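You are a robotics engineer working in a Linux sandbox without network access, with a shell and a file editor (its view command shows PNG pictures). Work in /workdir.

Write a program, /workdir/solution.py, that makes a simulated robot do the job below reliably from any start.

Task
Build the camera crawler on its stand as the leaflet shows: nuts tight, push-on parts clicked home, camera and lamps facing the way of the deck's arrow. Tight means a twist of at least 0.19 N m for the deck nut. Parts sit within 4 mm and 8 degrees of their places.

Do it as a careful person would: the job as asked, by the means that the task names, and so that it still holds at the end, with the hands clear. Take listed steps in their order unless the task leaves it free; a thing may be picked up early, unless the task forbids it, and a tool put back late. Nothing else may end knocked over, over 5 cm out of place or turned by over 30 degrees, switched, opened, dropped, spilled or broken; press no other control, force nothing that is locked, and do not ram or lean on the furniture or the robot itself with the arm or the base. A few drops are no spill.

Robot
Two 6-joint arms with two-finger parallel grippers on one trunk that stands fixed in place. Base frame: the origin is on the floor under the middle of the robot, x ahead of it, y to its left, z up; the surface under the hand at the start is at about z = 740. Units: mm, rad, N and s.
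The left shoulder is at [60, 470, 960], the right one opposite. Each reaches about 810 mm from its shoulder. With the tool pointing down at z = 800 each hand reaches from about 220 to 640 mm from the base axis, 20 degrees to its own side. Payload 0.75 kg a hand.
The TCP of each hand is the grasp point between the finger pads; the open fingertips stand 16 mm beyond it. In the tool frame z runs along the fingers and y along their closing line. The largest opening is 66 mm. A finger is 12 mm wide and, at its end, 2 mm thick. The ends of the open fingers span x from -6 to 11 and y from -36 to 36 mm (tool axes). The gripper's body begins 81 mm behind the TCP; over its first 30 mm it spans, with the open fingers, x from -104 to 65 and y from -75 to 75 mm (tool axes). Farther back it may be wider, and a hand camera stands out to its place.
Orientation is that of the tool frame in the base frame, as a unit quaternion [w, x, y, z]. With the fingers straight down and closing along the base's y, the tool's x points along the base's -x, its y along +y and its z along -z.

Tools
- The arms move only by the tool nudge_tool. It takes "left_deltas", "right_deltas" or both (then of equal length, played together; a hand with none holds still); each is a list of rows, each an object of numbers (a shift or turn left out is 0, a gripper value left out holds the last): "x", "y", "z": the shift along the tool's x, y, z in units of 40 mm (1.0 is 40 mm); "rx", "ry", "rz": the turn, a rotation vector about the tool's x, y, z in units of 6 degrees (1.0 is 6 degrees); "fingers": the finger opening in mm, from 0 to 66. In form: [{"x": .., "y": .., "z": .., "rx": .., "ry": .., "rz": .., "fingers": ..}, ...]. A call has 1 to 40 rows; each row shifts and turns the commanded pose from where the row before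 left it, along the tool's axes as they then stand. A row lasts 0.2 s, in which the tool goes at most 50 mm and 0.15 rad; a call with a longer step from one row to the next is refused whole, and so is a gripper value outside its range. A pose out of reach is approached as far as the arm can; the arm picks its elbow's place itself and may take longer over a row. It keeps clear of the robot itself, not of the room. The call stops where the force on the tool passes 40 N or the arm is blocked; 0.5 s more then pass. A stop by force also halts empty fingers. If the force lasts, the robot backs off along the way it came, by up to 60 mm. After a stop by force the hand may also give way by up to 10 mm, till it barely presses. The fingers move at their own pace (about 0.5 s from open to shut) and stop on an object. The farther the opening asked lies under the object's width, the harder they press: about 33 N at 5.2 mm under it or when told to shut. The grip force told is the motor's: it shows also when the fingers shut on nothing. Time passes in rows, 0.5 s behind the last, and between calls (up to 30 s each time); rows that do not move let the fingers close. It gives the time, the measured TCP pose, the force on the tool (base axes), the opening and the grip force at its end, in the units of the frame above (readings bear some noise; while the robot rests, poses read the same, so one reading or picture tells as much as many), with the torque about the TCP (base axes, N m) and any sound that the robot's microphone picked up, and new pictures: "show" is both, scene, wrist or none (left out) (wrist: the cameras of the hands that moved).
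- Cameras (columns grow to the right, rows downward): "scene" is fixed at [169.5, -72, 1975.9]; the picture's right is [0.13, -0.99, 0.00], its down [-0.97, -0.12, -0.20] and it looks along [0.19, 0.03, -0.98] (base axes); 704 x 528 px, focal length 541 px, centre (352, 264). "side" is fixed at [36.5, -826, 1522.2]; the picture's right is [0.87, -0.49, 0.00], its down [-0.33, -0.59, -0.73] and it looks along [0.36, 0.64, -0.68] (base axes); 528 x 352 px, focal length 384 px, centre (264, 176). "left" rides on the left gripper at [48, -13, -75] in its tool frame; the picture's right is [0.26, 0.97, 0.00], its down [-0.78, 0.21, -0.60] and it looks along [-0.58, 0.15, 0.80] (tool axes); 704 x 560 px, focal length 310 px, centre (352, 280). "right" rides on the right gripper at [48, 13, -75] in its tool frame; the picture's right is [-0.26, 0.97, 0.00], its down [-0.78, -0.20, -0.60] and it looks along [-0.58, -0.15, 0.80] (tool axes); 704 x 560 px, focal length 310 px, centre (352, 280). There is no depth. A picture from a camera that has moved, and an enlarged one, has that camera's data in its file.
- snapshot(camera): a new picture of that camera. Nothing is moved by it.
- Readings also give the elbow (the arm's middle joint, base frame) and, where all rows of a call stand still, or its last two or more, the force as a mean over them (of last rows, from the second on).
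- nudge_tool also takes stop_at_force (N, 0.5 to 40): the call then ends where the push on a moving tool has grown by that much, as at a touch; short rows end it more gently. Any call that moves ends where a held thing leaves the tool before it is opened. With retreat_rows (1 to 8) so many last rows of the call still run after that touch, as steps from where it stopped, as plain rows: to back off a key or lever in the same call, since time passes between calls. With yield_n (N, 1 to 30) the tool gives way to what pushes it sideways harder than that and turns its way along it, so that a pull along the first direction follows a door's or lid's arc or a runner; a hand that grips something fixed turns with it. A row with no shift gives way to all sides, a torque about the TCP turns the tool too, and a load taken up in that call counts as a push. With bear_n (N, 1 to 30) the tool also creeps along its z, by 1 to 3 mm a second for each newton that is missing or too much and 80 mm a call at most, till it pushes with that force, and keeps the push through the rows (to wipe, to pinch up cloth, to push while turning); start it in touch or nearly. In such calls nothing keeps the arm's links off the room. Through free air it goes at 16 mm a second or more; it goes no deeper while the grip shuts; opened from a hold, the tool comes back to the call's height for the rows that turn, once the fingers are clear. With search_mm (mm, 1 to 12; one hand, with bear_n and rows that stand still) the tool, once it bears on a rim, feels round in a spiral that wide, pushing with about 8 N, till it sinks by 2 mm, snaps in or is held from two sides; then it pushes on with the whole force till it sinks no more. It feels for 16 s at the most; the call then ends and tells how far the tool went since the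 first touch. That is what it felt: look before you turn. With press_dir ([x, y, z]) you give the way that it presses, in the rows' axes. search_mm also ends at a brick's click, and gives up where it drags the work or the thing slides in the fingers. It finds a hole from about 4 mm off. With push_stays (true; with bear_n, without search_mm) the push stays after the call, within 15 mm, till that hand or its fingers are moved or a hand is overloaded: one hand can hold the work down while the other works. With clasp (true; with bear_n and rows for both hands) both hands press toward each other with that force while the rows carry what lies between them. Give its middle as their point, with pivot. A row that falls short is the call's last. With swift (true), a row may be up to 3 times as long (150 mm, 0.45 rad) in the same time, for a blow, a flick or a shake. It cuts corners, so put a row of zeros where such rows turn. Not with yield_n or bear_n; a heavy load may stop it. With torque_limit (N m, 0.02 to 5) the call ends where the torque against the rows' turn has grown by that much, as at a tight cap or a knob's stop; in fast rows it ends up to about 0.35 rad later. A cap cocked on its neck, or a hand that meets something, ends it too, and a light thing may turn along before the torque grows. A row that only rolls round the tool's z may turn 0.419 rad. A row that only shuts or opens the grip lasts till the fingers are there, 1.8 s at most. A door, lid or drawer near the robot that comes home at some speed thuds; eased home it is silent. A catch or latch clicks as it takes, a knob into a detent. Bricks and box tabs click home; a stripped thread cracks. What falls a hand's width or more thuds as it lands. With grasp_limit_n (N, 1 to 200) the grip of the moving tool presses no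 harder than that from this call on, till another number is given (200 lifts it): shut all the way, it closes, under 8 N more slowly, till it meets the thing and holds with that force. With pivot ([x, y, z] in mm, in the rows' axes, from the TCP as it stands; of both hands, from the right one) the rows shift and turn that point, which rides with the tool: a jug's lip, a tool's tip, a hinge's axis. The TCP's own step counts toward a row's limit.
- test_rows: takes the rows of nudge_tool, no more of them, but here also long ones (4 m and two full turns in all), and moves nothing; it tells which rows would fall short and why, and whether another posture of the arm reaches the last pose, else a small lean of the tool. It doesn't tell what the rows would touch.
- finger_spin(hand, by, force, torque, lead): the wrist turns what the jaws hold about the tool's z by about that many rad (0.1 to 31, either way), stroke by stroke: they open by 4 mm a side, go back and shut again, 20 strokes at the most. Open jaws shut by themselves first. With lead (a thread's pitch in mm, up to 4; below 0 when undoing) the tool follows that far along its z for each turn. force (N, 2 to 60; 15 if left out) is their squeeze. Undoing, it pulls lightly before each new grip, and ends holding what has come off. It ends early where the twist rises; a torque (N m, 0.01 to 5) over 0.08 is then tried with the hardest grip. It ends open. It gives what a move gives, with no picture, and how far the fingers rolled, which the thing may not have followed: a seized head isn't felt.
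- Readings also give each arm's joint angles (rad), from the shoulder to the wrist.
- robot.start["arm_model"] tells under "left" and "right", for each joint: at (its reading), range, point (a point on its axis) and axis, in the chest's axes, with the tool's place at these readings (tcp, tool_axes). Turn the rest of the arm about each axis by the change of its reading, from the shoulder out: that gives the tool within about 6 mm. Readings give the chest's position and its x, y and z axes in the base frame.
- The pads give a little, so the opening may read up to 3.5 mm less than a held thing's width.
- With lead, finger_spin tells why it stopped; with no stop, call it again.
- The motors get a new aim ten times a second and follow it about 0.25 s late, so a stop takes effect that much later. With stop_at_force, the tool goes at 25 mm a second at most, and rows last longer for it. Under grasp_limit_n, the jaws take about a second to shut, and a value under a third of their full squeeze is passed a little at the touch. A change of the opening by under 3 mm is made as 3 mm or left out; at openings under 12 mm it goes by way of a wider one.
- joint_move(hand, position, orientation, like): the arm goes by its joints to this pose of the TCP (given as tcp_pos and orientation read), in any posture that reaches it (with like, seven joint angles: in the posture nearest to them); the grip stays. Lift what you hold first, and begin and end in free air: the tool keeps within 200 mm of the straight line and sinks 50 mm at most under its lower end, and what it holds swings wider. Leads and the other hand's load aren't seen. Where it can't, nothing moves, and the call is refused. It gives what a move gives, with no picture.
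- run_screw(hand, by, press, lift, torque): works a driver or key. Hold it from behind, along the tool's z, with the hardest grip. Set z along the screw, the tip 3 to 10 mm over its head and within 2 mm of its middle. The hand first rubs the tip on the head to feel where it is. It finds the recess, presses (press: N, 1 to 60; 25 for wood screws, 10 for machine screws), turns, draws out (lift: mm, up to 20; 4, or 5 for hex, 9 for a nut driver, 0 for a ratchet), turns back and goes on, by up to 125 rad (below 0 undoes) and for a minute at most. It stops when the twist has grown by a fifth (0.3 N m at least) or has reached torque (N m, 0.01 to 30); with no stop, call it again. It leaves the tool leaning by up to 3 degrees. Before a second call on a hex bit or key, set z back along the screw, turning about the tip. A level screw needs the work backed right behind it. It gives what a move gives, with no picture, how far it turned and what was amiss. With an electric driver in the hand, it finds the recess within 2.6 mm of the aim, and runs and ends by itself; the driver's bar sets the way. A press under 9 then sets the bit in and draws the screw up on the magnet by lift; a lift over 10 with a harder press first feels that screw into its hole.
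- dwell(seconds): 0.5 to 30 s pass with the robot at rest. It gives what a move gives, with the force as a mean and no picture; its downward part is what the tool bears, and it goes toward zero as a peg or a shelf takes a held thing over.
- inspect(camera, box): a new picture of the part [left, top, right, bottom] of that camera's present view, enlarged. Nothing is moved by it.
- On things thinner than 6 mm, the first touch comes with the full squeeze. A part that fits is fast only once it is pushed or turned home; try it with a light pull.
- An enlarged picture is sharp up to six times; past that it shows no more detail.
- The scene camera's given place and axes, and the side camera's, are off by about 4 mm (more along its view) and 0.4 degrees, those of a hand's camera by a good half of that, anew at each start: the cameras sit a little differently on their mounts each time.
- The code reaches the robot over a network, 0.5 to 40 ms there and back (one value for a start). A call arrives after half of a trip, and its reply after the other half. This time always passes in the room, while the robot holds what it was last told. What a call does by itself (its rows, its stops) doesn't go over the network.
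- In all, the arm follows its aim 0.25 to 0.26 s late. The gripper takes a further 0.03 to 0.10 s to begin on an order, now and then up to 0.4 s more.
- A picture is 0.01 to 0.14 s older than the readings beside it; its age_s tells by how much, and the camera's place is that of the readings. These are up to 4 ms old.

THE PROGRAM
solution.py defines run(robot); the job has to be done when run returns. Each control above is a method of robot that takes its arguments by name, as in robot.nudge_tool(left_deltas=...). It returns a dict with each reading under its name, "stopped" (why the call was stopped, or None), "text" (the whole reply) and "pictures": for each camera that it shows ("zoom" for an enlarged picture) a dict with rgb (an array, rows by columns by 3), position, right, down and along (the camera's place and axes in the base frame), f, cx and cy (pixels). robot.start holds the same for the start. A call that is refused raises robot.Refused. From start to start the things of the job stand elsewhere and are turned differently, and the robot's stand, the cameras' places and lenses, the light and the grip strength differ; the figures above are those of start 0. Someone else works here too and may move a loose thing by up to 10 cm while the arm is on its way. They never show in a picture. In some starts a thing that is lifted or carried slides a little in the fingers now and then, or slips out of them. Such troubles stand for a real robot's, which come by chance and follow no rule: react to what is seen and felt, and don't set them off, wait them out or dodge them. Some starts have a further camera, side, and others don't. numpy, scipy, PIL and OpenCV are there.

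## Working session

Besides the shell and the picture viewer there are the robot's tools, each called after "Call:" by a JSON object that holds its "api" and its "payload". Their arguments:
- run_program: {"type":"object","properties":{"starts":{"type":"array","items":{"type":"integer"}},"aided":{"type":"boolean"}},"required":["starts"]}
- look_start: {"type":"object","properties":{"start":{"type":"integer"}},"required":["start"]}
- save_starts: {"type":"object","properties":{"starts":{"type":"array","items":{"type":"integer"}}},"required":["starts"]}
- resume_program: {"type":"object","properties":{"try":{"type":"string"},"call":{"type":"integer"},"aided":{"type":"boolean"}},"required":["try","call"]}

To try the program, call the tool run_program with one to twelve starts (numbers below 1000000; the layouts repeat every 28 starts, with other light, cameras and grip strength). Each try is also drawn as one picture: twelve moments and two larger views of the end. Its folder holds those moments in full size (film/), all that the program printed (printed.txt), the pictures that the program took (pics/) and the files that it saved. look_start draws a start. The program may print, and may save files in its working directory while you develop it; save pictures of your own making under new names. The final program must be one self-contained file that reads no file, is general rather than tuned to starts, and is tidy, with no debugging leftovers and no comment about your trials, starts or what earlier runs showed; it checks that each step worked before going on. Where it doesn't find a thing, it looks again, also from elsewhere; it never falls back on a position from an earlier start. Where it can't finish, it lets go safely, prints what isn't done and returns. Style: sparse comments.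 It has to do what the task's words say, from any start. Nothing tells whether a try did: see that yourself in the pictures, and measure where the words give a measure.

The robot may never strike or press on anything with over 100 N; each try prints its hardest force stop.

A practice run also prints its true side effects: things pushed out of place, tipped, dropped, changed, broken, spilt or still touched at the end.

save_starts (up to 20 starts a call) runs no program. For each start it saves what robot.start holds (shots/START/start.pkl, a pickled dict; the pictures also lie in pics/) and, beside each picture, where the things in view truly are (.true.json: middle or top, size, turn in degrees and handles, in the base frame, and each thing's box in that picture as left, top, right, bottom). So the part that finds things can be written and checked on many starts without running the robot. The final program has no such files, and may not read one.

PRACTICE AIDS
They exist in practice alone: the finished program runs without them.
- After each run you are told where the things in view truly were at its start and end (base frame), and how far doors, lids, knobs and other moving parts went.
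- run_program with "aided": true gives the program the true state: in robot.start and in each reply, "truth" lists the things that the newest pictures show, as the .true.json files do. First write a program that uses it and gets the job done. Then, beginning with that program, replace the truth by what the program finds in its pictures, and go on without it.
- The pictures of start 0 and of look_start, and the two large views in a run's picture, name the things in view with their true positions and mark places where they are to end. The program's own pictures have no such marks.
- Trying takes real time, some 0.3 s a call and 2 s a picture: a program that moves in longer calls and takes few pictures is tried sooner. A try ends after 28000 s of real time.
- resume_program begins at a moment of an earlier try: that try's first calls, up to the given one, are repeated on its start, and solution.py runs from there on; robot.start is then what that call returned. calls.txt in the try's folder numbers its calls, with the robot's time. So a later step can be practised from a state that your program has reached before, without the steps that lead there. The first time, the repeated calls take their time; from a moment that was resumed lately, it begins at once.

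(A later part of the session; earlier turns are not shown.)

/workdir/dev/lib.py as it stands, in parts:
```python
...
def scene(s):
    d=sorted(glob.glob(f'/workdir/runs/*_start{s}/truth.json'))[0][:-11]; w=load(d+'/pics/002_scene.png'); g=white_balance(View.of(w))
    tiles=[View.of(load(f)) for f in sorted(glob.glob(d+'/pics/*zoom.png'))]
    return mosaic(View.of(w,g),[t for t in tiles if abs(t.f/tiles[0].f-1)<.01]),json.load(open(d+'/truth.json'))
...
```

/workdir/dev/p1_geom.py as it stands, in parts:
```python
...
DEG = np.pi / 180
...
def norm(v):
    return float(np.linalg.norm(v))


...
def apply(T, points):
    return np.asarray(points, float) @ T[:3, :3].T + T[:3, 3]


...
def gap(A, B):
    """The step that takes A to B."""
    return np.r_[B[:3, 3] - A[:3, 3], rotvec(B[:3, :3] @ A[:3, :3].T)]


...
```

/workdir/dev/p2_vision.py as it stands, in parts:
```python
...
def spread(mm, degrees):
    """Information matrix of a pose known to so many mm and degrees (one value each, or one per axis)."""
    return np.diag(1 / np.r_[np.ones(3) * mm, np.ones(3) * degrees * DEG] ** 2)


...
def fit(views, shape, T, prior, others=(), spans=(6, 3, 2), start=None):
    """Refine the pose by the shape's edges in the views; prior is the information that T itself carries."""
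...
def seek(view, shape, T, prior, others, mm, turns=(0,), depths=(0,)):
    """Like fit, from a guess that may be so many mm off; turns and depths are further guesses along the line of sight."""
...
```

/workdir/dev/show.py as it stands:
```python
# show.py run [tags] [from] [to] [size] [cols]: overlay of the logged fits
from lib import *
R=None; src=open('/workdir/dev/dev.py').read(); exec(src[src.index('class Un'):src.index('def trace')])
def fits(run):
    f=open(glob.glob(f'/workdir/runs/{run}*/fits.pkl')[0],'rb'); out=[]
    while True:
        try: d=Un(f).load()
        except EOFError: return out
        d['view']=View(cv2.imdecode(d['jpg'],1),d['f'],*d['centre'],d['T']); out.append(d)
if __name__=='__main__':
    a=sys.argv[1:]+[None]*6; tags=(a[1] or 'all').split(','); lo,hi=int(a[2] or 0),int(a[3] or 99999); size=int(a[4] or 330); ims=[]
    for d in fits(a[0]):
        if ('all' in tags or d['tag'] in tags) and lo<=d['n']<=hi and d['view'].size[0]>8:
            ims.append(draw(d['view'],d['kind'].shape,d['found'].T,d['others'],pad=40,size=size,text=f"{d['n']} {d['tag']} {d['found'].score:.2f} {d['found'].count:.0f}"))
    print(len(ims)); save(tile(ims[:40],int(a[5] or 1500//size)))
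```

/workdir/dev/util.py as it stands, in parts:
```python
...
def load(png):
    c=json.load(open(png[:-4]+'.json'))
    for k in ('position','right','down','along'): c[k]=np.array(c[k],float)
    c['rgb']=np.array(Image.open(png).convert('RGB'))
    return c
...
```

View /workdir/pics/m.png

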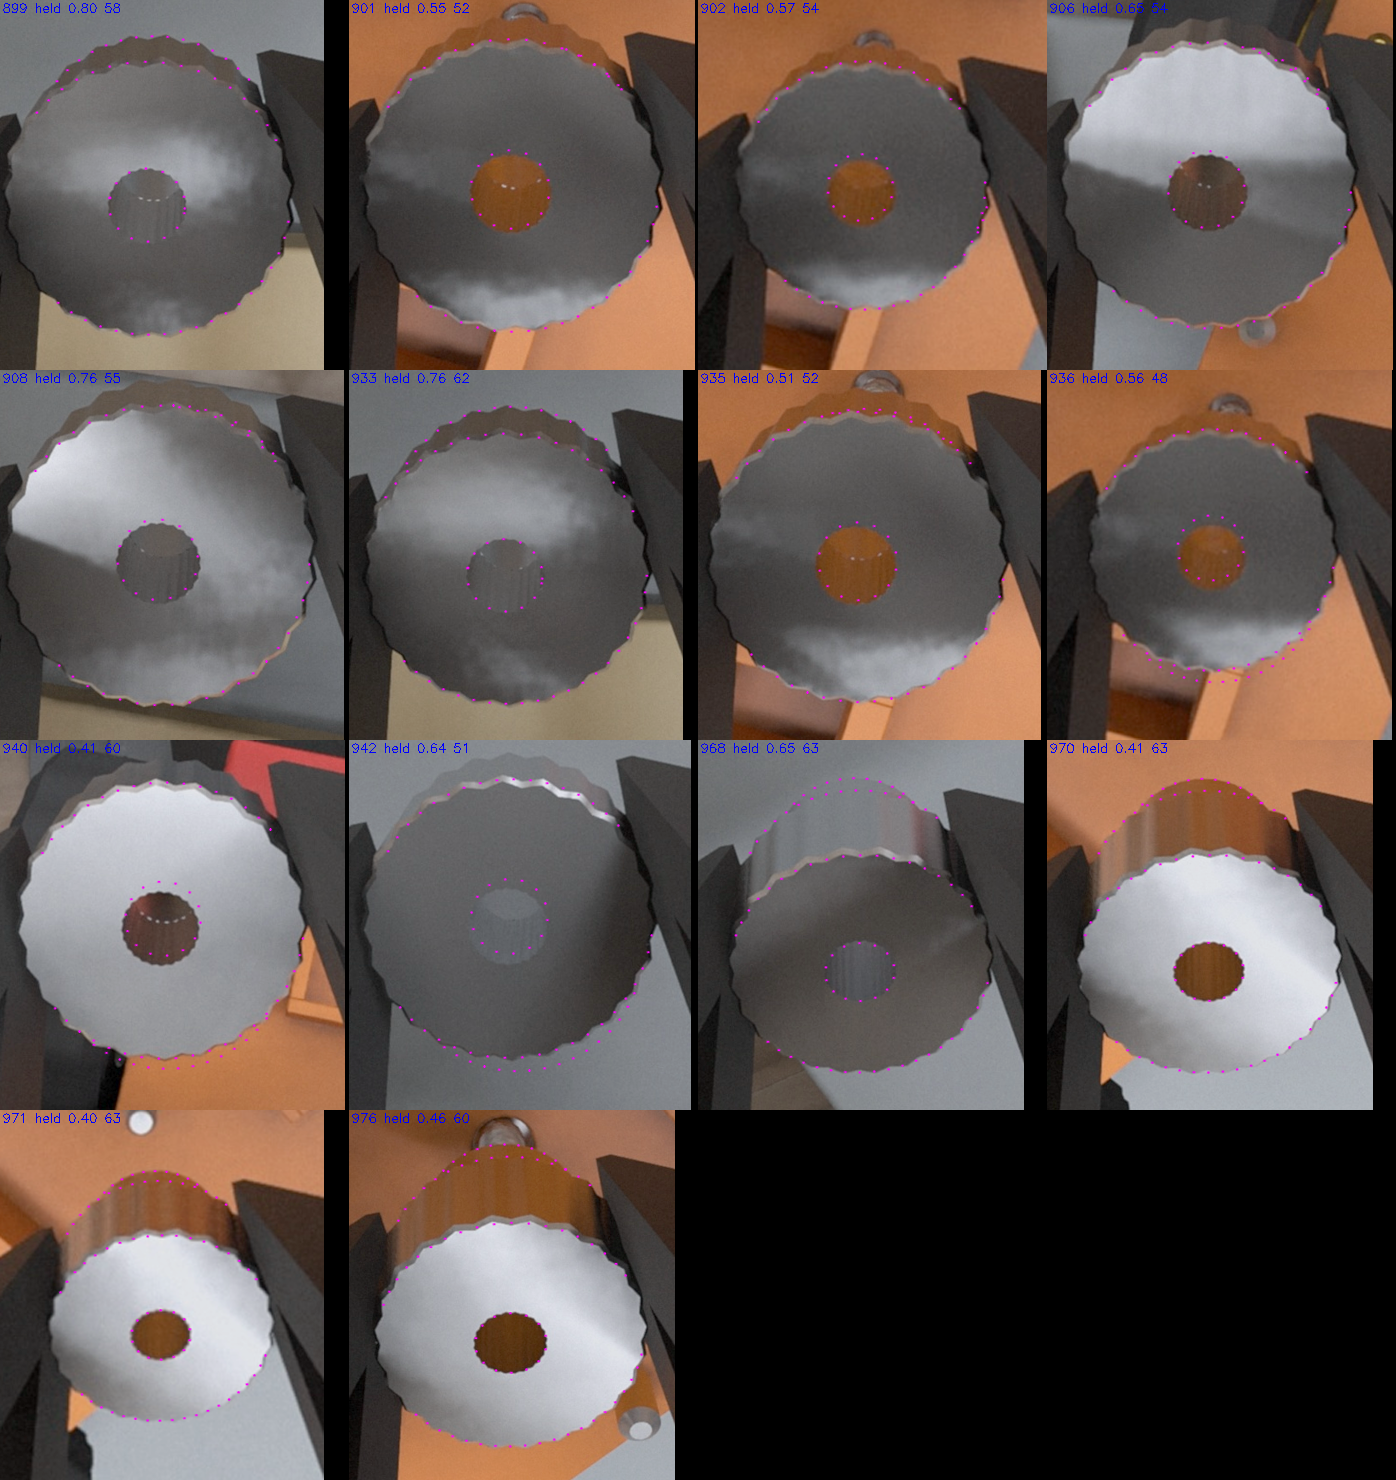

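```bash
cd /workdir/dev; cat p2_vision.py
```

```text
# ---------------------------------------------------------------- pictures

ORANGE, RED, YELLOW, GREEN, MOSS, BLUE, WOOD, SLATE, BLACK, WHITE, METAL, FINGER, ANY = range(13)
COLOURS = np.array([(215, 125, 68), (165, 47, 45), (200, 158, 40), (72, 145, 88), (75, 110, 95), (80, 112, 190),
                    (180, 158, 120), (72, 74, 81), (38, 38, 40), (210, 209, 207), (150, 151, 157), (25, 25, 25),
                    (140, 140, 140)], np.float32)
TABLE_GREY = np.array([150, 155, 162], np.float32)
TOLERANCE = np.array([0.3, 0.36, 0.28, 0.26, 0.2, 0.3, 0.2, 0.22, 0.26, 0.2, 0.4, 0.3, 9], np.float32)
TINT = np.array([[0.707, -0.707, 0], [0.408, 0.408, -0.816]], np.float32).T


def tint(rgb):
    return rgb @ TINT / (rgb.mean(-1, keepdims=True) + 12)


TINTS = tint(COLOURS)


class View:
    """A picture with its camera; T is the camera's pose (x right, y down, z along)."""

    def __init__(self, rgb, f, cx, cy, T):
        self.rgb, self.f, self.centre, self.T = rgb, f, np.array([cx, cy]), T
        self.size, self.hidden = np.array(rgb.shape[1::-1]), []

    @classmethod
    def of(cls, picture, gains=1.0):
        u, _, vt = np.linalg.svd(np.array([picture[k] for k in ("right", "down", "along")], float).T)
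        return cls(picture["rgb"], picture["f"], picture["cx"], picture["cy"], frame(picture["position"], u @ vt)).tinted(gains)

    def tinted(self, gains):
        self.rgb = np.clip(self.rgb * np.float32(gains) + 0.5, 0, 255).astype(np.uint8)
        self.__dict__.pop("smooth", None)
        return self

    @cached_property
    def smooth(self):
        return cv2.GaussianBlur(cv2.cvtColor(self.rgb, cv2.COLOR_RGB2RGBA).astype(np.float32), (0, 0), 0.7)

    def cut(self, point, mm):
        """The part of the view within so many mm of that point."""
        uv, r = self.pixels(point), mm / self.grain(point)
        lo = np.clip(uv - r, 0, self.size - 8).astype(int)
        hi = np.clip(uv + r, lo + 8, self.size).astype(int)
        return View(self.rgb[lo[1]:hi[1], lo[0]:hi[0]], self.f, *(self.centre - lo), self.T)

    def rays(self, uv):
        uv = np.asarray(uv, float)
        return np.concatenate([(uv - self.centre) / self.f, np.ones_like(uv[..., :1])], -1)

    def render(self, things):
        """The paint that each pixel shows of these (shape, pose) pairs."""
        paints = np.full(self.rgb.shape[:2], ANY)
        depths = np.full(paints.shape, np.inf)
        for shape, T in things:
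            uv = self.pixels(apply(T, shape.corners.reshape(-1, 3)))
            (u0, v0), (u1, v1) = (np.clip(a, 0, self.size).astype(int) for a in (uv.min(0), uv.max(0) + 1))
            v, u = np.mgrid[v0:v1, u0:u1].reshape(2, -1)
            depth, paint, _ = shape.cast(inv(self.T) @ T, self.rays(np.c_[u, v] + 0.5))
            k = depth < depths[v, u]
            depths[v[k], u[k]], paints[v[k], u[k]] = depth[k], paint[k]
        return paints

    def shrunk(self, k):
        if k < 1.25:
            return self
        rgb = cv2.resize(self.rgb, None, fx=1 / k, fy=1 / k, interpolation=cv2.INTER_AREA)
        view = View(rgb, self.f / k, *(self.centre / k), self.T)
        view.hidden = self.hidden
        return view

    def pixels(self, points):
        c = apply(inv(self.T), points)
        return self.centre + self.f * c[..., :2] / np.maximum(c[..., 2:], 1)

    def grain(self, point):
        """Millimetres a pixel at that point."""
        return max(apply(inv(self.T), point)[2], 20) / self.f

    def shows(self, point, margin=0):
        uv = self.pixels(point)
        return ((uv > margin) & (uv < self.size - margin)).all(-1)

    def on_level(self, uv, z):
        d = self.rays(uv) @ self.T[:3, :3].T
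        return self.T[:3, 3] + d * (z - self.T[2, 3]) / d[..., 2:]

    def sample(self, uv):
        flat = (uv - 0.5).astype(np.float32).reshape(len(uv), -1, 2)
        out = cv2.remap(self.smooth, flat, None, cv2.INTER_LINEAR, borderMode=cv2.BORDER_REPLICATE)
        return out[..., :3].reshape(*uv.shape[:-1], 3)


def cast(things, eye, rays):
    """Depth, paint and normal of the nearest of (shape, pose) pairs along each ray of a camera at eye."""
    depth, paint, normal = np.full(len(rays), 1e4), np.full(len(rays), ANY), np.tile(eye[2, :3], (len(rays), 1))
    if len(rays):
        lo, hi, back = rays.min(0)[:2], rays.max(0)[:2], inv(eye)
        for shape, T in things:
            T = back @ T
            c = apply(T, shape.middle)
            if c[2] > 1.5 * shape.reach:
                uv = c[:2] / c[2]
                if norm(uv - np.clip(uv, lo, hi)) > shape.reach * (1 + norm(uv)) / (c[2] - shape.reach):
                    continue
            d, p, n = shape.cast(T, rays)
            k = d < depth
            depth[k], paint[k], normal[k] = d[k], p[k], n[k]
    return depth, paint, normal


Outline = namedtuple("Outline", "points across paints shades weight")


def crests(edges, eye):
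    """Where the edge points appear from eye: round edges and tubes show their outermost line."""
    sight = unit(eye - edges[:, :3])
    side = unit(np.cross(edges[:, 3:6], sight))
    n1, n2, rounding, radius = edges[:, 6:9], edges[:, 9:12], edges[:, 12:13], edges[:, 13:]
    facing = 1 * ((n1 * sight).sum(1) > 0) + ((n2 * sight).sum(1) > 0)
    facing[radius[:, 0] != 0] = 1
    out = np.where(radius != 0, side * np.sign(radius), unit(n1 + n2))
    sharp = edges[:, :3] + side * radius
    crest = np.where((facing == 1)[:, None], side * np.sign((side * out).sum(1))[:, None], out)
    return sharp + rounding * (crest - n1 - n2), sharp + 0.06 * out, side, facing, np.abs((edges[:, 3:6] * sight).sum(1))


def outline(view, shape, T, others=(), most=900):
    """The shape's edge points that the view should show, with the paint and brightness on either side."""
    C = inv(view.T) @ T
    points, outside, side, facing, lean = crests(shape.edges, inv(C)[:3, 3])
    c = apply(C, outside)
    k = np.flatnonzero((facing > 0) & (c[:, 2] > 15) & (lean < 0.97) & view.shows(apply(T, points), 4))
    k = k[np.unique(np.linspace(0, len(k) - 1, min(len(k), 2 * most)).astype(int))] if len(k) else k
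    things = [(shape, T), *others]
    k = k[cast(things, view.T, c[k] / c[k, 2:])[0] > c[k, 2] - 0.8]
    across = unit((side[k] @ C[:3, :3].T)[:, :2])
    rays, step = c[k] / c[k, 2:], np.c_[across, np.zeros(len(k))] * 1.3 / view.f
    depth, paints, normals = (a.reshape(2, len(k), *a.shape[1:]) for a in cast(things, view.T, np.r_[rays - step, rays + step]))
    glancing = np.abs((normals * unit(rays)).sum(-1)) < 0.25
    paints = np.where(glancing & (paints == BLUE), ANY, paints)
    crease = (normals[0] * normals[1]).sum(1) < 0.85
    jump = np.abs(depth[0] - depth[1]) > 4 + 8 * c[k, 2] / view.f
    weight = np.where(paints[0] != paints[1], 1.0, np.where(crease, 0.6, 0.3 * jump))
    weight *= np.where((facing[k] == 2) & (shape.edges[k, 12] > 0), 0.4, 1) * (paints != FINGER).all(0)
    weight *= np.sqrt(1 - lean[k] ** 2)
    shades = COLOURS.mean(1)[paints] * (0.68 + 0.32 * normals @ view.T[2, :3])
    keep = weight > 0
    return Outline(points[k][keep], across[keep], paints.T[keep], shades.T[keep], weight[keep])


def likeness(line, a, b):
    """From 0 to 1: how much the colours a and b, on the two sides of each edge point, look like that edge."""
    la, lb = a.mean(-1), b.mean(-1)
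    ta, tb = tint(a), tint(b)
    step = (lb - la) / (0.5 * (la + lb) + 20)
    contrast = np.sqrt(step ** 2 + 2 * ((tb - ta) ** 2).sum(-1))
    score = contrast ** 2 / (contrast ** 2 + 0.1 ** 2)

    def match(t, paint):
        own = TINTS[paint][:, None]
        own = own * np.clip((t * own).sum(-1) / ((own * own).sum(-1) + 1e-6), 0.75, 1)[..., None]
        return np.exp(-0.5 * (((t - own) ** 2).sum(-1) / TOLERANCE[paint][:, None] ** 2) ** 2)

    pa, pb = line.paints.T
    for own, other, t in ((pa, pb, ta), (pb, pa, tb)):
        score *= 0.06 + 0.94 * match(t, own)
        score *= 1 - 0.85 * ((own != other) & (other <= BLUE))[:, None] * match(t, other) * (1 - match(t, own) * (own != ANY)[:, None])
    expected = np.log(line.shades[:, 1] / line.shades[:, 0])
    shiny, vivid = (line.paints == METAL).any(1), (line.paints <= BLUE).any(1) & (pa != pb)
    sure = np.clip((np.abs(expected) - np.where(shiny | vivid, 0.8, 0.2)) * 3, 0, 0.9)
    return score * (1 - sure[:, None] * (step * np.sign(expected)[:, None] < 0)), contrast


def edge_choices(view, line, T, span):
    """For each edge point the three best edges across it: their offsets in pixels and their likeness."""
    uv = view.pixels(apply(T, line.points))
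    t = np.arange(-span - 2, span + 3.0)
    along = line.across[:, ::-1] * (1, -1)
    at = uv[:, None] + t[:, None] * line.across[:, None]
    strip = sum(view.sample(at + s * along[:, None]) for s in (-1.2, 0, 1.2)) / 3
    slope = np.linalg.norm(strip[:, 2:] - strip[:, :-2], axis=2)
    left, mid, right = slope[:, :-2], slope[:, 1:-1], slope[:, 2:]
    score = likeness(line, strip[:, :-4], strip[:, 4:])[0] * ((mid >= left) & (mid > right))
    offset = t[2:-2] + np.clip(0.5 * (left - right) / np.minimum(left - 2 * mid + right, -1e-6), -0.5, 0.5)
    best = np.argsort(-score, axis=1)[:, :3]
    return (uv * line.across).sum(1)[:, None] + np.take_along_axis(offset, best, 1), np.take_along_axis(score, best, 1)


def best_shift(view, line, T, span):
    """The shift in pixels at which the outline fits best, and how well."""
    k = np.unique(np.linspace(0, len(line.weight) - 1, 160).astype(int))
    line = Outline(*(a[k] for a in line))
    steps = np.array([s for s in itertools.product(range(-span, span + 1), repeat=2) if norm(s) <= span + 0.5], float)
    at = view.pixels(apply(T, line.points))[:, None] + steps
    score = line.weight @ likeness(line, *(view.sample(at + s * line.across[:, None]) for s in (-1.1, 1.1)))[0]
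    score /= line.weight.sum()
    best = np.argmax(score * (1 - 0.15 * (steps ** 2).sum(1) / span ** 2))
    return steps[best], float(score[best])


def spread(mm, degrees):
    """Information matrix of a pose known to so many mm and degrees (one value each, or one per axis)."""
    return np.diag(1 / np.r_[np.ones(3) * mm, np.ones(3) * degrees * DEG] ** 2)


Fit = namedtuple("Fit", "T score count info")


def fit(views, shape, T, prior, others=(), spans=(6, 3, 2), start=None):
    """Refine the pose by the shape's edges in the views; prior is the information that T itself carries."""
    guess, T = T, T if start is None else start
    score, count, info = 0.0, 0.0, prior
    for span in spans:
        seen = []
        for view in views:
            line = outline(view, shape, T, others(view) if callable(others) else others)
            if len(line.weight) > 3:
                seen.append((view, line, *edge_choices(view, line, T, span)))
        if not seen:
            return Fit(T, 0.0, 0.0, prior)
        for width in np.geomspace(span * 0.7, max(span * 0.25, 0.6), 4):
            info, pull, hits, count = prior.copy(), prior @ gap(T, guess), 0.0, 0.0
            for view, line, places, scores in seen:
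                world = apply(T, line.points)
                c = apply(inv(view.T), world)
                misses = places - (view.pixels(world) * line.across).sum(1)[:, None]
                odds = scores * np.exp(-0.5 * (misses / width) ** 2)
                pick = odds.argmax(1)[:, None]
                miss, w = np.take_along_axis(misses, pick, 1)[:, 0], odds.max(1) * line.weight
                g = np.c_[line.across, -(line.across * c[:, :2]).sum(1) / c[:, 2]] * view.f / c[:, 2:] @ view.T[:3, :3].T
                J = np.c_[g, np.cross(world - T[:3, 3], g)]
                trust = w / (1 + len(w) / 150) / (width ** 2 + (0.25 / view.grain(T[:3, 3])) ** 2)
                info += J.T @ (J * trust[:, None])
                pull += J.T @ (miss * trust)
                slack = max(1.0, 0.5 / view.grain(T[:3, 3]))
                hits += line.weight @ (scores * np.exp(-0.5 * (misses / slack) ** 2)).max(1)
                count += line.weight.sum()
            T = moved(T, np.linalg.solve(info, pull))
            score = hits / count
    return Fit(T, float(score), float(count), info)


def seek(view, shape, T, prior, others, mm, turns=(0,), depths=(0,)):
    """Like fit, from a guess that may be so many mm off; turns and depths are further guesses along the line of sight."""
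    middle = apply(T, shape.middle)
    view = view.cut(middle, 1.5 * shape.reach + 2 * mm + 10)
    fine, sight = view.grain(middle), unit(middle - view.T[:3, 3])
    rough = view.shrunk(mm / 11 / fine)
    grain, best = rough.grain(middle), Fit(T, 0.0, 0.0, prior)
    for degrees, depth in itertools.product(turns, depths):
        start = frame(middle + sight * depth, rot(sight * degrees * DEG)) @ shift(*-middle) @ T
        line = outline(rough, shape, start, others)
        if len(line.weight) > 7:
            step = best_shift(rough, line, start, int(np.ceil(mm / grain)))[0]
            start = moved(start, np.r_[rough.T[:3, :2] @ step * grain, 0, 0, 0])
            best = max(best, fit([rough], shape, T, prior, others, (4, 3), start), key=lambda f: f.score)
    while best.count and grain > 1.2 * fine:
        grain = max(grain / 2.5, fine)
        best = fit([view.shrunk(grain / fine)], shape, T, prior, others, (5, 3), best.T)
    return best


def white_balance(view):
    """Gains that give the table its usual grey."""
    x, y = np.mgrid[330:680:5, -450:700:5].reshape(2, -1)
    points = np.c_[x, y, np.full(len(x), TABLE)]
    points = points[view.shows(points, 3)]
    if len(points) < 200:
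        return np.ones(3)
    rgb = view.sample(view.pixels(points))
    rgb = rgb[np.linalg.norm(tint(rgb) - tint(TABLE_GREY), axis=1) < 0.17]
    if len(rgb) < 100:
        return np.ones(3)
    level = rgb.mean(1)
    return TABLE_GREY / np.median(rgb[level > 0.6 * np.percentile(level, 85)], axis=0)


def mosaic(whole, tiles):
    """One large view made of enlarged pictures from the same camera."""
    k = tiles[0].f / whole.f
    rgb = cv2.resize(whole.rgb, None, fx=k, fy=k, interpolation=cv2.INTER_LINEAR)
    for tile in tiles:
        a = tiles[0].f / tile.f
        M = np.c_[np.eye(2) * a, k * whole.centre - 0.5 - a * (tile.centre - 0.5)]
        where = cv2.warpAffine(np.full(tile.rgb.shape[:2], 255, np.uint8), M, rgb.shape[1::-1]) == 255
        part = cv2.warpAffine(tile.rgb, M, rgb.shape[1::-1], flags=cv2.INTER_CUBIC, borderMode=cv2.BORDER_REPLICATE)[where]
        rgb[where] = np.clip(part * (rgb[where].mean(0) / part.mean(0)), 0, 255)
    return View(rgb, whole.f * k, *(whole.centre * k), whole.T)
```

```bash
cd /workdir/dev; cat > t31.py <<'E'
from show import *
np.set_printoptions(precision=2, suppress=True, linewidth=200)
rows=[]
for run in sys.argv[1:]:
  last=None
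  for d in fits(run):
    if d['tag']=='look': last='look'
    if d['tag']!='held': continue
    v,sh=d['view'],d['kind'].shape
    T=d['before']; g=gap(T,d['found'].T)
    first=last=='look'; last='held'
    move=np.linalg.norm(apply(T,sh.skin)-apply(d['found'].T,sh.skin),axis=1).max()
    B=fit([v],sh,d['found'].T,spread(.02,.02),d['others'],(3,))
    A=seek(v,sh,T,spread(4,.05),d['others'],4) if first else fit([v],sh,T,spread(.05,.05),d['others'],(3,))
    if move>1.5: print(run[-4:],d['n'],d['kind'].name,'FIRST' if first else '',f"move {move:.1f} A {A.score:.2f} B {B.score:.2f} ratio {A.score/max(B.score,.01):.2f}",np.r_[g[:3],g[3:]/DEG].round(1))
E
python3 t31.py 035_start1028 035_start1009 035_start1020 034_start12 | cut -c1-130
```

```text
1028 91 wheel unit FIRST move 1.7 A 0.41 B 0.38 ratio 1.07 [ 0.4  0.8 -1.  -0.3 -0.3 -0.4]
1028 112 mast camera FIRST move 4.9 A 0.12 B 0.11 ratio 1.11 [ 3.4  1.4 -1.   1.4 -3.2 -1.1]
1028 113 mast camera  move 30.1 A 0.12 B 0.18 ratio 0.63 [ -1.1   0.1 -11.5 -11.5  29.2  -0.9]
1028 115 mast camera  move 4.5 A 0.06 B 0.11 ratio 0.58 [-1.5  2.  -3.7  0.5  0.  -0.6]
1028 116 mast camera  move 29.8 A 0.08 B 0.14 ratio 0.55 [ -6.6   5.3 -14.5 -11.  -19.7  -0.7]
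1028 139 mast camera FIRST move 2.6 A 0.62 B 0.67 ratio 0.92 [-0.3 -0.4 -2.5  0.5 -0.7 -0.2]
1028 275 wheel unit FIRST move 4.6 A 0.62 B 0.62 ratio 1.00 [ 0.6  1.   3.7  0.5  0.4 -0.3]
1028 277 wheel unit  move 1.6 A 0.47 B 0.63 ratio 0.74 [ 1.   0.1 -0.1 -0.3 -0.6 -0.3]
1028 302 wheel unit  move 1.8 A 0.42 B 0.65 ratio 0.65 [ 0.5 -0.1 -0.  -1.5  0.2  0.1]
1028 323 wheel unit FIRST move 2.4 A 0.60 B 0.67 ratio 0.90 [-0.2  0.6  1.9  0.6 -0.5 -0.1]
1028 336 wheel unit  move 2.0 A 0.37 B 0.59 ratio 0.62 [ 0.5 -0.5  0.1 -1.3  0.4  0.3]
1028 357 wheel unit FIRST move 6.3 A 0.66 B 0.67 ratio 0.99 [-0.3  1.2  5.9 -0.2 -0.  -0.5]
1028 400 wheel unit FIRST move 7.1 A 0.56 B 0.54 ratio 1.04 [-2.7  0.6  2.6 -0.   3.   0. ]
1028 403 wheel unit  move 1.7 A 0.37 B 0.62 ratio 0.59 [-0.1  0.7  1.3  0.2  0.4  0.4]
1028 408 wheel unit  move 2.2 A 0.18 B 0.64 ratio 0.28 [ 0.4  1.7  0.7  0.5  0.1 -0.4]
1028 479 bumper FIRST move 5.1 A 0.60 B 0.59 ratio 1.02 [ 0.7 -0.2 -2.5  0.2 -3.1 -0.1]
1028 538 bumper FIRST move 5.0 A 0.48 B 0.68 ratio 0.70 [-0.8  1.8 -3.4  0.4  1.5 -0.2]
1028 540 bumper  move 1.8 A 0.22 B 0.54 ratio 0.41 [ 0.5 -0.6 -0.5 -1.   0.4 -0.3]
1028 554 bumper  move 1.6 A 0.27 B 0.53 ratio 0.52 [ 0.8  0.2 -0.6 -0.9 -0.1  0. ]
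1028 587 bumper  move 2.1 A 0.18 B 0.46 ratio 0.39 [ 0.3 -0.8  0.9 -1.3  0.2 -0.3]
1028 612 deck FIRST move 1.5 A 0.62 B 0.63 ratio 0.98 [-1.   0.1 -0.7  0.1  0.1 -0.1]
1028 626 deck  move 4.7 A 0.24 B 0.53 ratio 0.45 [-1.4  0.1  0.4  1.   1.9 -0.2]
1028 639 deck  move 3.3 A 0.28 B 0.52 ratio 0.54 [-1.4  0.2  0.2  0.2  1.4 -0.2]
1028 644 deck  move 1.9 A 0.40 B 0.62 ratio 0.65 [ 1.  -0.1 -0.3 -0.2 -0.7  0.1]
1028 652 deck  move 3.3 A 0.25 B 0.53 ratio 0.47 [-0.9 -0.2  0.5  0.6  1.3 -0.1]
1028 657 deck  move 1.7 A 0.48 B 0.59 ratio 0.81 [ 0.8 -0.3 -0.5  0.  -0.4  0.2]
1028 665 deck  move 2.5 A 0.35 B 0.60 ratio 0.59 [-0.3  0.1 -0.   0.3  1.3 -0.1]
1028 670 deck  move 2.4 A 0.38 B 0.61 ratio 0.62 [ 0.2  0.2 -0.3  0.2 -1.   0.2]
1028 678 deck  move 3.4 A 0.27 B 0.60 ratio 0.45 [-0.2 -0.1  0.1  0.7  1.6 -0.2]
1028 691 deck  move 3.4 A 0.25 B 0.49 ratio 0.51 [-1.6  0.  -0.   0.3  1.7 -0.1]
1028 694 deck  move 1.6 A 0.43 B 0.61 ratio 0.72 [ 0.8 -0.6 -0.4 -0.1 -0.4  0.2]
1028 740 deck  move 2.2 A 0.48 B 0.59 ratio 0.81 [ 0.2  0.   0.2  0.5  0.8 -0.3]
1028 778 deck nut  move 1.7 A 0.07 B 0.60 ratio 0.12 [ 0.5  0.3  1.1 -0.6  1.  -0.4]
1028 899 deck nut FIRST move 2.5 A 0.72 B 0.76 ratio 0.94 [-1.5 -0.5  1.8 -0.1  0.5  0.7]
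1028 901 deck nut  move 5.1 A 0.19 B 0.52 ratio 0.37 [  4.5   0.9  -0.1   2.1 -10.3   0.8]
1028 902 deck nut  move 8.3 A 0.27 B 0.57 ratio 0.47 [  6.7   3.   -0.1   8.  -15.2  -3.5]
1028 906 deck nut  move 3.0 A 0.50 B 0.64 ratio 0.78 [-1.8 -1.5 -0.3 -4.1  4.9 -3.7]
1028 935 deck nut  move 5.0 A 0.14 B 0.44 ratio 0.31 [ 4.3  0.4 -1.   0.  -8.9  0.1]
1028 936 deck nut  move 13.4 A 0.20 B 0.39 ratio 0.51 [ 12.    0.5   3.1  -0.4 -29.8   5.1]
1028 940 deck nut  move 2.0 A 0.33 B 0.42 ratio 0.79 [-0.5 -0.2 -1.6 -0.6  1.4  1.5]
1028 968 deck nut FIRST move 1.7 A 0.63 B 0.63 ratio 1.00 [ 1.   0.   1.3 -0.2  0.   0.1]
1028 1158 mast camera FIRST move 1.7 A 0.72 B 0.73 ratio 0.99 [ 0.4 -0.5  1.5 -0.2 -0.2  0.1]
1028 1171 mast camera  move 2.7 A 0.53 B 0.76 ratio 0.70 [ 0.4  2.6 -0.1  2.8 -0.4 -0.2]
1009 81 lamp FIRST move 2.8 A 0.57 B 0.47 ratio 1.22 [-0.5  1.7  0.7  1.7  0.1  0.2]
1009 105 deck nut FIRST move 2.4 A 0.73 B 0.73 ratio 1.00 [ 0.9  0.8 -1.7  0.1  0.1 -2.3]
1009 288 wheel unit FIRST move 5.6 A 0.66 B 0.66 ratio 1.00 [-0.2 -0.4  4.8 -0.1  0.7  0.1]
1009 330 wheel unit FIRST move 3.1 A 0.31 B 0.30 ratio 1.01 [ 1.6 -0.2  1.9  0.5 -1.2  0.1]
1009 331 wheel unit  move 6.1 A 0.20 B 0.61 ratio 0.33 [-1.8 -0.2  4.8  0.9 -1.5  0.5]
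1009 364 wheel unit FIRST move 2.8 A 0.41 B 0.38 ratio 1.06 [ 0.2  0.6 -1.9  0.6  0.5  0. ]
1009 381 wheel unit  move 2.0 A 0.45 B 0.45 ratio 1.01 [-0.1  0.9 -0.5 -0.1  0.  -1.1]
1009 404 wheel unit FIRST move 3.2 A 0.64 B 0.65 ratio 0.98 [0.9 0.1 2.7 0.6 0.  0.2]
1009 478 bumper FIRST move 3.2 A 0.68 B 0.66 ratio 1.04 [-0.4 -0.3 -1.9  1.4 -0.2  0.4]
1009 571 bumper FIRST move 4.6 A 0.69 B 0.55 ratio 1.25 [ 0.1  0.9 -1.6  3.5  0.5  0.4]
1009 577 bumper  move 2.7 A 0.32 B 0.35 ratio 0.90 [ 0.2  0.3 -1.1  1.8 -0.2  0.4]
1009 578 bumper  move 3.1 A 0.28 B 0.32 ratio 0.90 [ 0.2  0.4 -1.3  2.1 -0.3  0.4]
1009 584 bumper  move 2.7 A 0.25 B 0.35 ratio 0.72 [-0.   0.6  0.3  3.  -0.  -0.2]
1009 597 bumper  move 2.8 A 0.24 B 0.22 ratio 1.09 [-0.1 -0.7 -2.3 -0.5  0.2 -0.3]
1020 55 antenna FIRST move 2.1 A 0.46 B 0.67 ratio 0.69 [ 0.1 -0.9 -0.6 -0.1  1.1 -0.3]
1020 83 lamp FIRST move 3.3 A 0.55 B 0.57 ratio 0.96 [ 0.6 -1.3 -2.8 -0.7  0.2 -0.2]
1020 157 mast camera FIRST move 1.8 A 0.72 B 0.78 ratio 0.93 [ 0.6 -0.1  1.6 -0.4 -0.4  0.1]
1020 181 mast camera FIRST move 1.7 A 0.73 B 0.73 ratio 1.00 [ 0.4  0.3  1.  -0.4 -0.2 -0.1]
1020 451 chassis FIRST move 1.5 A 0.73 B 0.75 ratio 0.97 [ 0.1 -0.9  0.9 -0.  -0.3  0.1]
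1020 459 chassis  move 2.1 A 0.15 B 0.19 ratio 0.82 [-0.7  0.2 -1.1  0.4  0.  -0.5]
1020 460 chassis  move 26.3 A 0.15 B 0.81 ratio 0.19 [-2.3  0.5  0.3  0.8 11.9 -0.4]
1020 469 chassis  move 2.0 A 0.58 B 0.79 ratio 0.73 [ 0.6  0.2  0.5  0.7 -0.4  0.4]
1020 557 wheel unit FIRST move 4.6 A 0.36 B 0.60 ratio 0.59 [-1.4  0.1  3.6 -0.1 -1.7  0.2]
1020 593 wheel unit FIRST move 4.5 A 0.62 B 0.63 ratio 0.98 [-0.5  0.2  3.4 -0.2  1.  -0.3]
1020 771 bumper FIRST move 1.6 A 0.60 B 0.74 ratio 0.82 [ 0.7 -0.5 -0.3 -1.5 -0.8  0.2]
rt12 246 chassis  move 14.2 A 0.29 B 0.60 ratio 0.48 [-0.1  0.5  0.5  1.2  6.1 -0.3]
rt12 259 chassis  move 14.5 A 0.28 B 0.47 ratio 0.59 [ 0.   0.4  0.5  1.3  6.3 -0.2]
rt12 272 chassis  move 3.8 A 0.28 B 0.41 ratio 0.68 [-0.5  0.5 -2.6  0.3  0.4 -0.3]
rt12 293 wheel unit FIRST move 2.0 A 0.63 B 0.67 ratio 0.94 [-1.1 -0.2 -0.1 -0.   1.1 -0.1]
rt12 332 wheel unit FIRST move 2.8 A 0.62 B 0.66 ratio 0.95 [-0.9 -0.2 -2.3 -0.1  0.8  0.2]
rt12 367 wheel unit FIRST move 1.9 A 0.65 B 0.67 ratio 0.97 [ 0.3 -0.1 -1.3  0.2  1.2 -0.1]
rt12 406 wheel unit FIRST move 2.3 A 0.56 B 0.59 ratio 0.95 [-1.2 -0.1 -1.7  0.1  0.5  0.3]
rt12 425 wheel unit FIRST move 3.5 A 0.68 B 0.70 ratio 0.98 [ 0.9 -1.6  2.2  0.5  0.1 -0.4]
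rt12 441 wheel unit  move 2.6 A 0.45 B 0.65 ratio 0.69 [ 0.3 -0.3 -0.4 -1.9  0.1 -0.2]
rt12 501 bumper FIRST move 4.1 A 0.63 B 0.78 ratio 0.80 [ 1.3  1.3 -1.5  2.3 -1.6 -0. ]
rt12 535 bumper FIRST move 2.8 A 0.61 B 0.67 ratio 0.91 [ 1.  -0.7 -1.5 -1.4 -0.9  0.4]
rt12 876 receiver FIRST move 1.7 A 0.78 B 0.78 ratio 1.00 [ 0.3  0.   1.   2.3  0.1 -0.2]
rt12 975 lamp FIRST move 2.0 A 0.47 B 0.44 ratio 1.08 [ 1.  -0.7 -0.5 -2.1 -1.2 -0. ]
rt12 997 lamp FIRST move 2.6 A 0.51 B 0.52 ratio 0.99 [ 0.1  0.  -2.   0.7  1.3 -0. ]
rt12 1035 lamp FIRST move 1.8 A 0.54 B 0.54 ratio 0.99 [ 0.5  0.5  1.3 -0.4 -0.1  0.2]
rt12 1057 lamp FIRST move 2.1 A 0.52 B 0.52 ratio 1.00 [-0.1  0.1 -1.4  1.   1.5  0.1]
rt12 1109 antenna  move 2.6 A 0.12 B 0.42 ratio 0.29 [ 1.1  0.7 -0.5 -1.1 -1.  -0.8]
rt12 1174 roll bar FIRST move 1.9 A 0.61 B 0.68 ratio 0.90 [ 1.2  0.8  0.7  0.4 -0.9 -0.1]
rt12 1304 roll bar FIRST move 1.8 A 0.64 B 0.68 ratio 0.94 [ 0.3  0.4 -1.2  0.3 -0.5 -0.4]
rt12 1306 roll bar  move 3.7 A 0.23 B 0.60 ratio 0.38 [ 2.3  2.4 -1.1  1.3 -1.2  0.3]
rt12 1319 roll bar  move 9.2 A 0.22 B 0.34 ratio 0.65 [ 6.8  1.9  2.9  1.  -4.   0.5]
rt12 1323 roll bar  move 2.5 A 0.46 B 0.48 ratio 0.97 [ 0.7  2.1 -0.   1.5  0.3 -0.3]
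rt12 1331 roll bar  move 3.5 A 0.12 B 0.37 ratio 0.32 [ 3.3  0.1  0.  -0.  -1.6 -0.1]
rt12 1349 roll bar  move 1.5 A 0.34 B 0.38 ratio 0.91 [-1.2 -0.4 -0.6 -0.2  0.4  0. ]
rt12 1356 roll bar  move 1.6 A 0.51 B 0.51 ratio 0.98 [ 1.2  0.6 -0.2  0.3 -0.6  0.4]
rt12 1360 roll bar  move 1.9 A 0.25 B 0.37 ratio 0.69 [0.2 0.3 1.1 0.3 0.1 1.7]
rt12 1366 roll bar  move 2.5 A 0.05 B 0.50 ratio 0.09 [-0.3 -1.3 -1.5 -1.  -0.  -0.9]
rt12 1378 roll bar  move 2.3 A 0.34 B 0.36 ratio 0.95 [-0.8  2.1 -0.2  1.1  0.1 -0.1]
rt12 1381 roll bar  move 3.3 A 0.44 B 0.54 ratio 0.81 [-1.8 -2.  -0.1 -1.2  1.8 -0.4]
rt12 1383 roll bar  move 2.3 A 0.39 B 0.41 ratio 0.95 [ 0.1  1.7 -0.6  0.9  0.4  0.5]
```

```bash
cd /workdir/runs; ls 035_start1028/pics | wc -l; ls 035_start1028/pics | sed -n 30,40p; for r in 035_start1009 035_start1020 035_start1028; do echo $r; grep RELERR $r/log.txt | awk '{$1=$1};1' | sed -E 's/\[ +/[/g; s/ +/ /g; s/tool \[[^]]*\]//' | awk 'NR%2==0' | cut -c1-90 | head -24; done; grep -h "^\[4.\] calibrate" -A5 035_start1028/log.txt | tail -6 | cut -c1-420
```

```text
718
025_left.png
029_left.json
029_left.png
033_left.json
033_left.png
037_left.json
037_left.png
041_right.json
041_right.png
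044_right.json
044_right.png
035_start1009
[296] RELERR wheel unit [-0. -0.3 1.8]  base [2.6 -4. -0.7]
[372] RELERR wheel unit [-1.4 -1.2 0.8]  base [3. -5.5 -0.4]
[452] RELERR battery [0.7 0.8 0.6]  base [2. -5.3 -0.9]
[579] RELERR bumper [-1. 1.1 5. ]  base [2.7 -4.5 -1.1]
035_start1020
[504] RELERR wheel unit [-0.9 -0.3 2.9]  base [-1.7 -1. -0.9]
[529] RELERR wheel unit [-1.5 -0.2 2.3]  base [-1.6 -0.9 -0.9]
[602] RELERR wheel unit [-0.9 -1. 1.9]  base [-1.6 -1.7 -0.7]
[676] RELERR battery [-0.1 -0.3 0.2]  base [-3.7 0.6 -1.5]
035_start1028
[284] RELERR wheel unit [-1.3 -1.2 1.6]  base [-5. -0. -0.6]
[331] RELERR wheel unit [0.5 -0.9 0.8]  base [-5.1 -0.2 -0.5]
[409] RELERR wheel unit [0.8 3.3 4.4]  base [-4.8 -0.7 -0.8]
[487] RELERR bumper [0.2 -1.3 3. ]  base [-5.4 -0.2 -0.9]
[560] RELERR bumper [-0.1 -2.1 2.6]  base [-5. 0.8 -0.7]
[582] RELERR bumper [-0.9 -2. 3.3]  base [-5. 0.1 -0.6]
[632] RELERR deck [6.8 4.7 0.4]  base [-10.8 -4.1 -0.6]
[658] RELERR deck [6.3 4.7 0. ]  base [-10.8 -4.1 -0.6]
[684] RELERR deck [6.6 4.4 0.1]  base [-10.8 -4.1 -0.6]
[772] RELERR deck nut [0.4 0.8 0.7]  base [-5.3 -0.3 -0.2]
[1109] RELERR receiver [0.3 0.4 -0.9]  base [-4.5 -0.2 -0.1]
[48] calibrate [1.24 3.06 1.4  1.24 0.64 0.66 0.85 0.85 0.83 0.48 2.32 0.68 0.97 0.87 0.82 0.44 0.98 0.75 0.64 0.43 0.97 0.34 1.15 2.41 2.87 2.47 0.94 1.5  1.9  1.26 0.81 1.01 1.61 1.27 1.02] [[  -9.89    0.23   -3.16   20.6   -30.07   36.26]
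 [   1.6    24.16 -135.13    0.24   -0.2     0.87]
 [ -21.95   -2.11    3.91   48.91  -23.97   78.31]
 [ -82.7    54.23 -430.01   -0.63   -0.62    1.2 ]
 [ 638.32 1294.54 2471.98   -7.49    1.82    5.95]]
[48] CHECKPOINT 0 clock 161.1 real 128 cpu 46
```

```bash
cd /workdir; ls shots | head -40 | tr '\n' ' '; python3 - <<'E'
import json,glob,collections
S=collections.defaultdict(collections.Counter)
for f in glob.glob('/workdir/shots/*/pics/*scene.true.json'):
    d=json.load(open(f)); d=d['things'] if isinstance(d,dict) else d
    for t in d:
        if 'size' in t and t.get('tilt',0)==0: S[t['name']][tuple(t['size'])]+=1
for k,v in S.items():
    if any(w in k for w in ('crawler','stand','wheel','battery','receiver','mast','nut','bar')): print(k,v.most_common(5))
E
cat dev/tune2.py | head -60; grep -E "^\[(59[0-9])\]" runs/035_start1028/log.txt | cut -c1-200
```

```text
0 1 10 11 12 13 14 15 16 17 18 19 2 20 21 22 23 24 25 26 27 28 29 3 30 31 32 33 34 35 36 37 38 39 4 5 6 7 8 9 work stand [((170.0, 96.0, 56.0), 40)]
drive wheel unit [((76.0, 72.0, 76.0), 100)]
battery pack [((70.0, 35.0, 27.0), 37)]
crawler bumper [((22.0, 90.0, 20.0), 74)]
crawler deck [((200.0, 96.0, 22.0), 31)]
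roll bar [((90.0, 14.0, 99.0), 80)]
radio receiver [((24.0, 40.0, 24.0), 36)]
deck nut [((25.0, 25.0, 25.0), 79)]
crawler chassis [((250.0, 99.0, 61.0), 17)]
from show import *
from types import SimpleNamespace as NS
def chassis(p):
    solids, wall = [box((-p.bx, p.bx), (-p.by, p.by), (0, p.bz), SLATE)], (0, p.wz)
    for i in BOTH:
        solids += [box((-p.bx, p.bx), (i * p.by, i * p.my), wall, SLATE), box((i * p.bx, i * p.x1), (-p.my, p.my), wall, SLATE),
                   box((i * p.x1, i * p.x2), (-p.y3, p.y3), wall, SLATE), box((i * p.x3, i * p.x4), (-p.y3, p.y3), wall, SLATE),
                   box((i * p.x2, i * p.x3), (-p.y1, p.y1), wall, SLATE), box((i * p.x4, i * p.x5), (-p.ly, p.ly), (0, p.lz), SLATE),
                   peg(i * p.sx, 0, (p.wz, p.pz), p.pr, METAL), rod((i * p.sx, 0, p.pz), (i * p.sx, 0, p.sz - 1.5), p.sr, METAL, False), peg(i * p.sx, 0, (p.sz - 0.9, p.sz), p.st, METAL)]
        for j in BOTH:
            side = (j * p.y2, j * p.y3)
            solids += [box((i * p.x2, i * p.x3), (j * p.y1, j * p.y2), (0, p.fz), SLATE),
                       box((i * p.x2, i * p.a1), side, wall, SLATE), box((i * p.a2, i * p.x3), side, wall, SLATE),
                       box((i * p.a1, i * p.a2), side, (0, p.az), SLATE), *pin(i * p.qx, j * p.qy, (p.lz, p.qz), p.qr, p.qt)]
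    return solids
def deck(p):
    solids = [box((-p.x, p.x), (-p.y, p.y), (0, p.z), ORANGE), *walls(0, 0, (p.mi, p.mi), p.mt, (p.z, p.mz), ORANGE),
              *walls(-p.rx, 0, (p.ra, p.rb), p.rt, (p.z, p.rz), ORANGE),
              hull([(x, y, z) for x, y in ((p.a0, p.ay), (p.a0, -p.ay), (p.a1, 0)) for z in (3, p.z + .1)], WHITE)]
    for i in BOTH:
        solids += [peg(i * p.hx, 0, (3.5, p.z + .05), p.hr, BLACK), *pin(-p.nx, i * p.ny, (p.z, p.nz), p.nr, p.nt),
                   *pin(p.bx, i * p.by, (p.z, p.bz), p.br, p.bt), *pin(-p.bx, i * p.by, (p.z, p.bz), p.br, p.bt),
                   hull([(p.lx + a * h, i * p.ly + b * h, z) for h, z in ((p.lh, p.z), (p.lh, p.l1), (p.lt, p.l2)) for a in BOTH for b in BOTH], BLACK)]
    return solids
MODELS = dict(chassis=(CHASSIS, chassis, dict(bx=35.6,by=18.1,bz=14,wz=24,my=28,x1=56,x2=60.4,x3=95.6,x4=100,x5=125,y1=4.4,y2=45.6,y3=49.5,ly=26,lz=8,sx=50,pz=43,pr=7.3,sz=61,sr=2.9,st=1.9,fz=8.3,a1=73.4,a2=82.6,az=15.2,qx=113,qy=16,qz=23.5,qr=2.9,qt=1.7), ("x5",)),
  deck=(DECK, deck, dict(x=100,y=48,z=4,mi=9.4,mt=5.9,mz=22,rx=83,ra=12.4,rb=20.4,rt=2.4,rz=10,a0=72,a1=97.3,ay=9.4,hx=50,hr=3.8,nx=86,ny=38,nz=15.5,nr=2.6,nt=1.3,bx=38,by=40,bz=15.2,br=3,bt=1.6,lx=82,ly=30,lh=4,l1=13,lt=2.7,l2=15), ("x",)))
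def stand(p):
    solids = [box((-p.x, p.x), (-p.y, p.y), (0, p.z), MOSS, 2), box((-p.bx, p.bx), (-p.by, p.by), (p.z, p.bz), MOSS)]
    for i, j in itertools.product(BOTH, BOTH):
        levels = ((p.bz, p.e, p.f), (p.z1, p.e, p.f), (p.z2, p.e2, p.f2))
        solids.append(hull([(i * x, j * y, z) for z, end, face in levels for x in (p.t0, end) for y in (face, p.ty)], MOSS))
    return solids
def bar(p):
    half = [(p.x, 0, p.z)] + [(p.x - p.r + p.r * np.cos(a), 0, p.h - p.r + p.r * np.sin(a)) for a in np.linspace(0, np.pi / 2, 4)]
    path = half + [(-x, y, z) for x, y, z in half[::-1]]
    return [peg(i * p.x, 0, (0, p.z), p.fr, BLACK) for i in BOTH] + [rod(a, b, p.tr, METAL, False) for a, b in zip(path, path[1:])]
MODELS.update(stand=(STAND, stand, dict(x=85,y=48,z=12,bx=55,by=36,bz=46,e=55.01,f=28.8,z1=52,z2=56,e2=53.5,f2=31,t0=34,ty=36.01), ("x", "z2")),
  bar=(BAR, bar, dict(x=38,z=19,r=17,h=93.5,fr=6.9,tr=5), ("x",)),
  wheel=(WHEEL, lambda p: [box((-p.x, p.x), (-p.y0, p.y1), (-p.z0, p.z1), METAL), box((-p.lx, p.lx), (-p.l0, p.l1), (15, p.z1 + .2), BLACK), rod((0, p.t0, 0), (0, p.t1, 0), p.r, BLACK), rod((0, p.h0, 0), (0, p.h1, 0), p.hr, YELLOW), rod((0, p.y1, 0), (0, p.t0, 0), p.ar, METAL)],
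        dict(x=17,y0=20,y1=20,z0=16,z1=16,lx=12.2,l0=16.8,l1=1.9,t0=31.6,t1=51.6,r=38,h0=30.9,h1=52.3,hr=22,ar=2), ("x", "y1")),
  battery=(BATTERY, lambda p: [box((-p.x, p.x), (-p.y, p.y), (-p.z, p.z), BLUE, p.r)], dict(x=35,y=17.5,z=13.3,r=2), ("x",)),
  receiver=(RECEIVER, lambda p: [box((-p.x, p.x), (-p.y, p.y), (-p.z, p.z), GREEN, p.r)], dict(x=12,y=20,z=12,r=2), ("y",)),
  bumper=(BUMPER, lambda p: [box((-p.x, p.x), (-45, 45), (0, p.z), RED, p.r), *(peg(0, j * p.hy, (-0.05, p.z + .05), p.hr, BLACK) for j in BOTH)], dict(x=11,z=20,r=0.5,hy=16,hr=3.6), ()),
  camera=(CAMERA, lambda p: [box((-p.m, p.m), (-p.m, p.m), (0, p.z0), BLACK), box((-p.x0, p.x1), (-p.y, p.y), (p.z0, p.z1), WHITE, p.r), rod((p.x1, 0, p.lz), (p.lx, 0, p.lz), p.lr, BLACK)], dict(m=9,z0=46,z1=82,x0=26,x1=22,y=20,r=3.5,lz=64,lx=34,lr=13), ("z1",)),
  lamp=(LAMP, lambda p: [*walls(0, 0, (p.i, p.i), p.o - p.i, (0, p.z0), YELLOW), box((-p.x0, p.x1), (-p.y, p.y), (p.z0, p.z1), YELLOW, p.r), rod((p.x1 - 1, 0, p.lz), (p.lx, 0, p.lz), p.lr, METAL)], dict(i=4.5,o=9,z0=12,z1=36,x0=14,x1=14,y=12,r=2.5,lz=24,lx=15,lr=9.3), ("y",)),
  nut=(NUT, lambda p: [peg(0, 0, (0, p.z0), p.r0, METAL), peg(0, 0, (p.z0, p.z1), p.r1, METAL), peg(0, 0, (-0.05, p.z1 + .05), p.h, BLACK)], dict(z0=11,z1=25,r0=9,r1=12.3,h=3.3), ("z1",)),
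  antenna=(ANTENNA, lambda p: [peg(0, 0, (0, p.z0), p.r0, BLACK), peg(0, 0, (p.z0, p.z1), p.r1, BLACK)], dict(z0=30,z1=93.5,r0=6.5,r1=3.3), ("r0",)))
def capped(p, paint): return [hull([(i * (p.x - c), j * (p.y - c), z) for c, z in ((0, -p.z), (0, p.z - p.h), (p.c, p.z)) for i in BOTH for j in BOTH], paint)]
MODELS.update(battery=(BATTERY, lambda p: capped(p, BLUE), dict(x=35,y=17.5,z=13.5,h=2,c=2), ("x",)), receiver=(RECEIVER, lambda p: capped(p, GREEN), dict(x=12,y=20,z=12,h=1.5,c=1.5), ("y", "z")))
def tune(n, runs, iters=5, span=5):
    kind, make, par, fixed = MODELS[n]; keys = [k for k in par if k not in fixed]; mk = lambda p: Shape(make(NS(**p)), 1.0)
    obs = [[d['view'].shrunk(0.2 / d['view'].grain(d['found'].T[:3, 3])), d['found'].T, spread(6, 2), d['others']] for r, lo, hi in runs for d in fits(r) if d['kind'] is kind and lo < d['n'] < hi and d['found'].score > 0.42 and not (r[:3] == '029' and 450 < d['n'] < 470) and d['found'].count > 25 and d['view'].size[0] > 8 and d['view'].grain(d['found'].T[:3, 3]) < 0.9]
    for it in range(iters):
        sh = mk(par); dE = []
        for k in keys:
            e2 = mk({**par, k: par[k] + 0.004}).edges
            j = cKDTree(e2).query(sh.edges)[1]; d = (e2[j] - sh.edges) / 0.004; d[np.abs(d).max(1) > 3] = 0; dE.append(d)
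        H = np.eye(len(keys)) / 9; b = np.zeros(len(keys)); sc = []
        for o in obs:
            v, T, prior, others = o
[592] say anchor [ 5.9  8.5 18.   2.9 -0.9 -1.3] [  6. -54. -36.  40. -14.  11.]
[592] CHECKPOINT 8 clock 1101.1 real 657 cpu 158
[594] fit base chassis 0.17 177 [-2.8  0.7  0.1  0.  -0.  -0.3] at [397.2 -33.5 786.1] 
[595] fit seated bumper 0.35 132 [-0.6  0.1  0.9  0.4  2.2 -4.4] at [511.1 -51.  796.9] [0. 0.]
[597] fit base chassis 0.36 58 [ 2.8 -0.8 -0.  -0.  -0.  -2.3] at [402.8 -34.9 786. ] 
[598] fit seated bumper 0.46 83 [-0.9  0.3 -5.6  1.1 -1.  -2. ] at [512.9 -56.1 790.4] [0. 0.]
[599] truth [('stand', 392.0, -39.0, 166.0, 0, [740.0, 796.0]), ('chassis', 392.0, -39.0, -14.0, 0, [786.0, 847.0])] model [513.8 -56.4 806. ] -11
[599] CHECKPOINT 8 clock 1107.4 real 665 cpu 161
```

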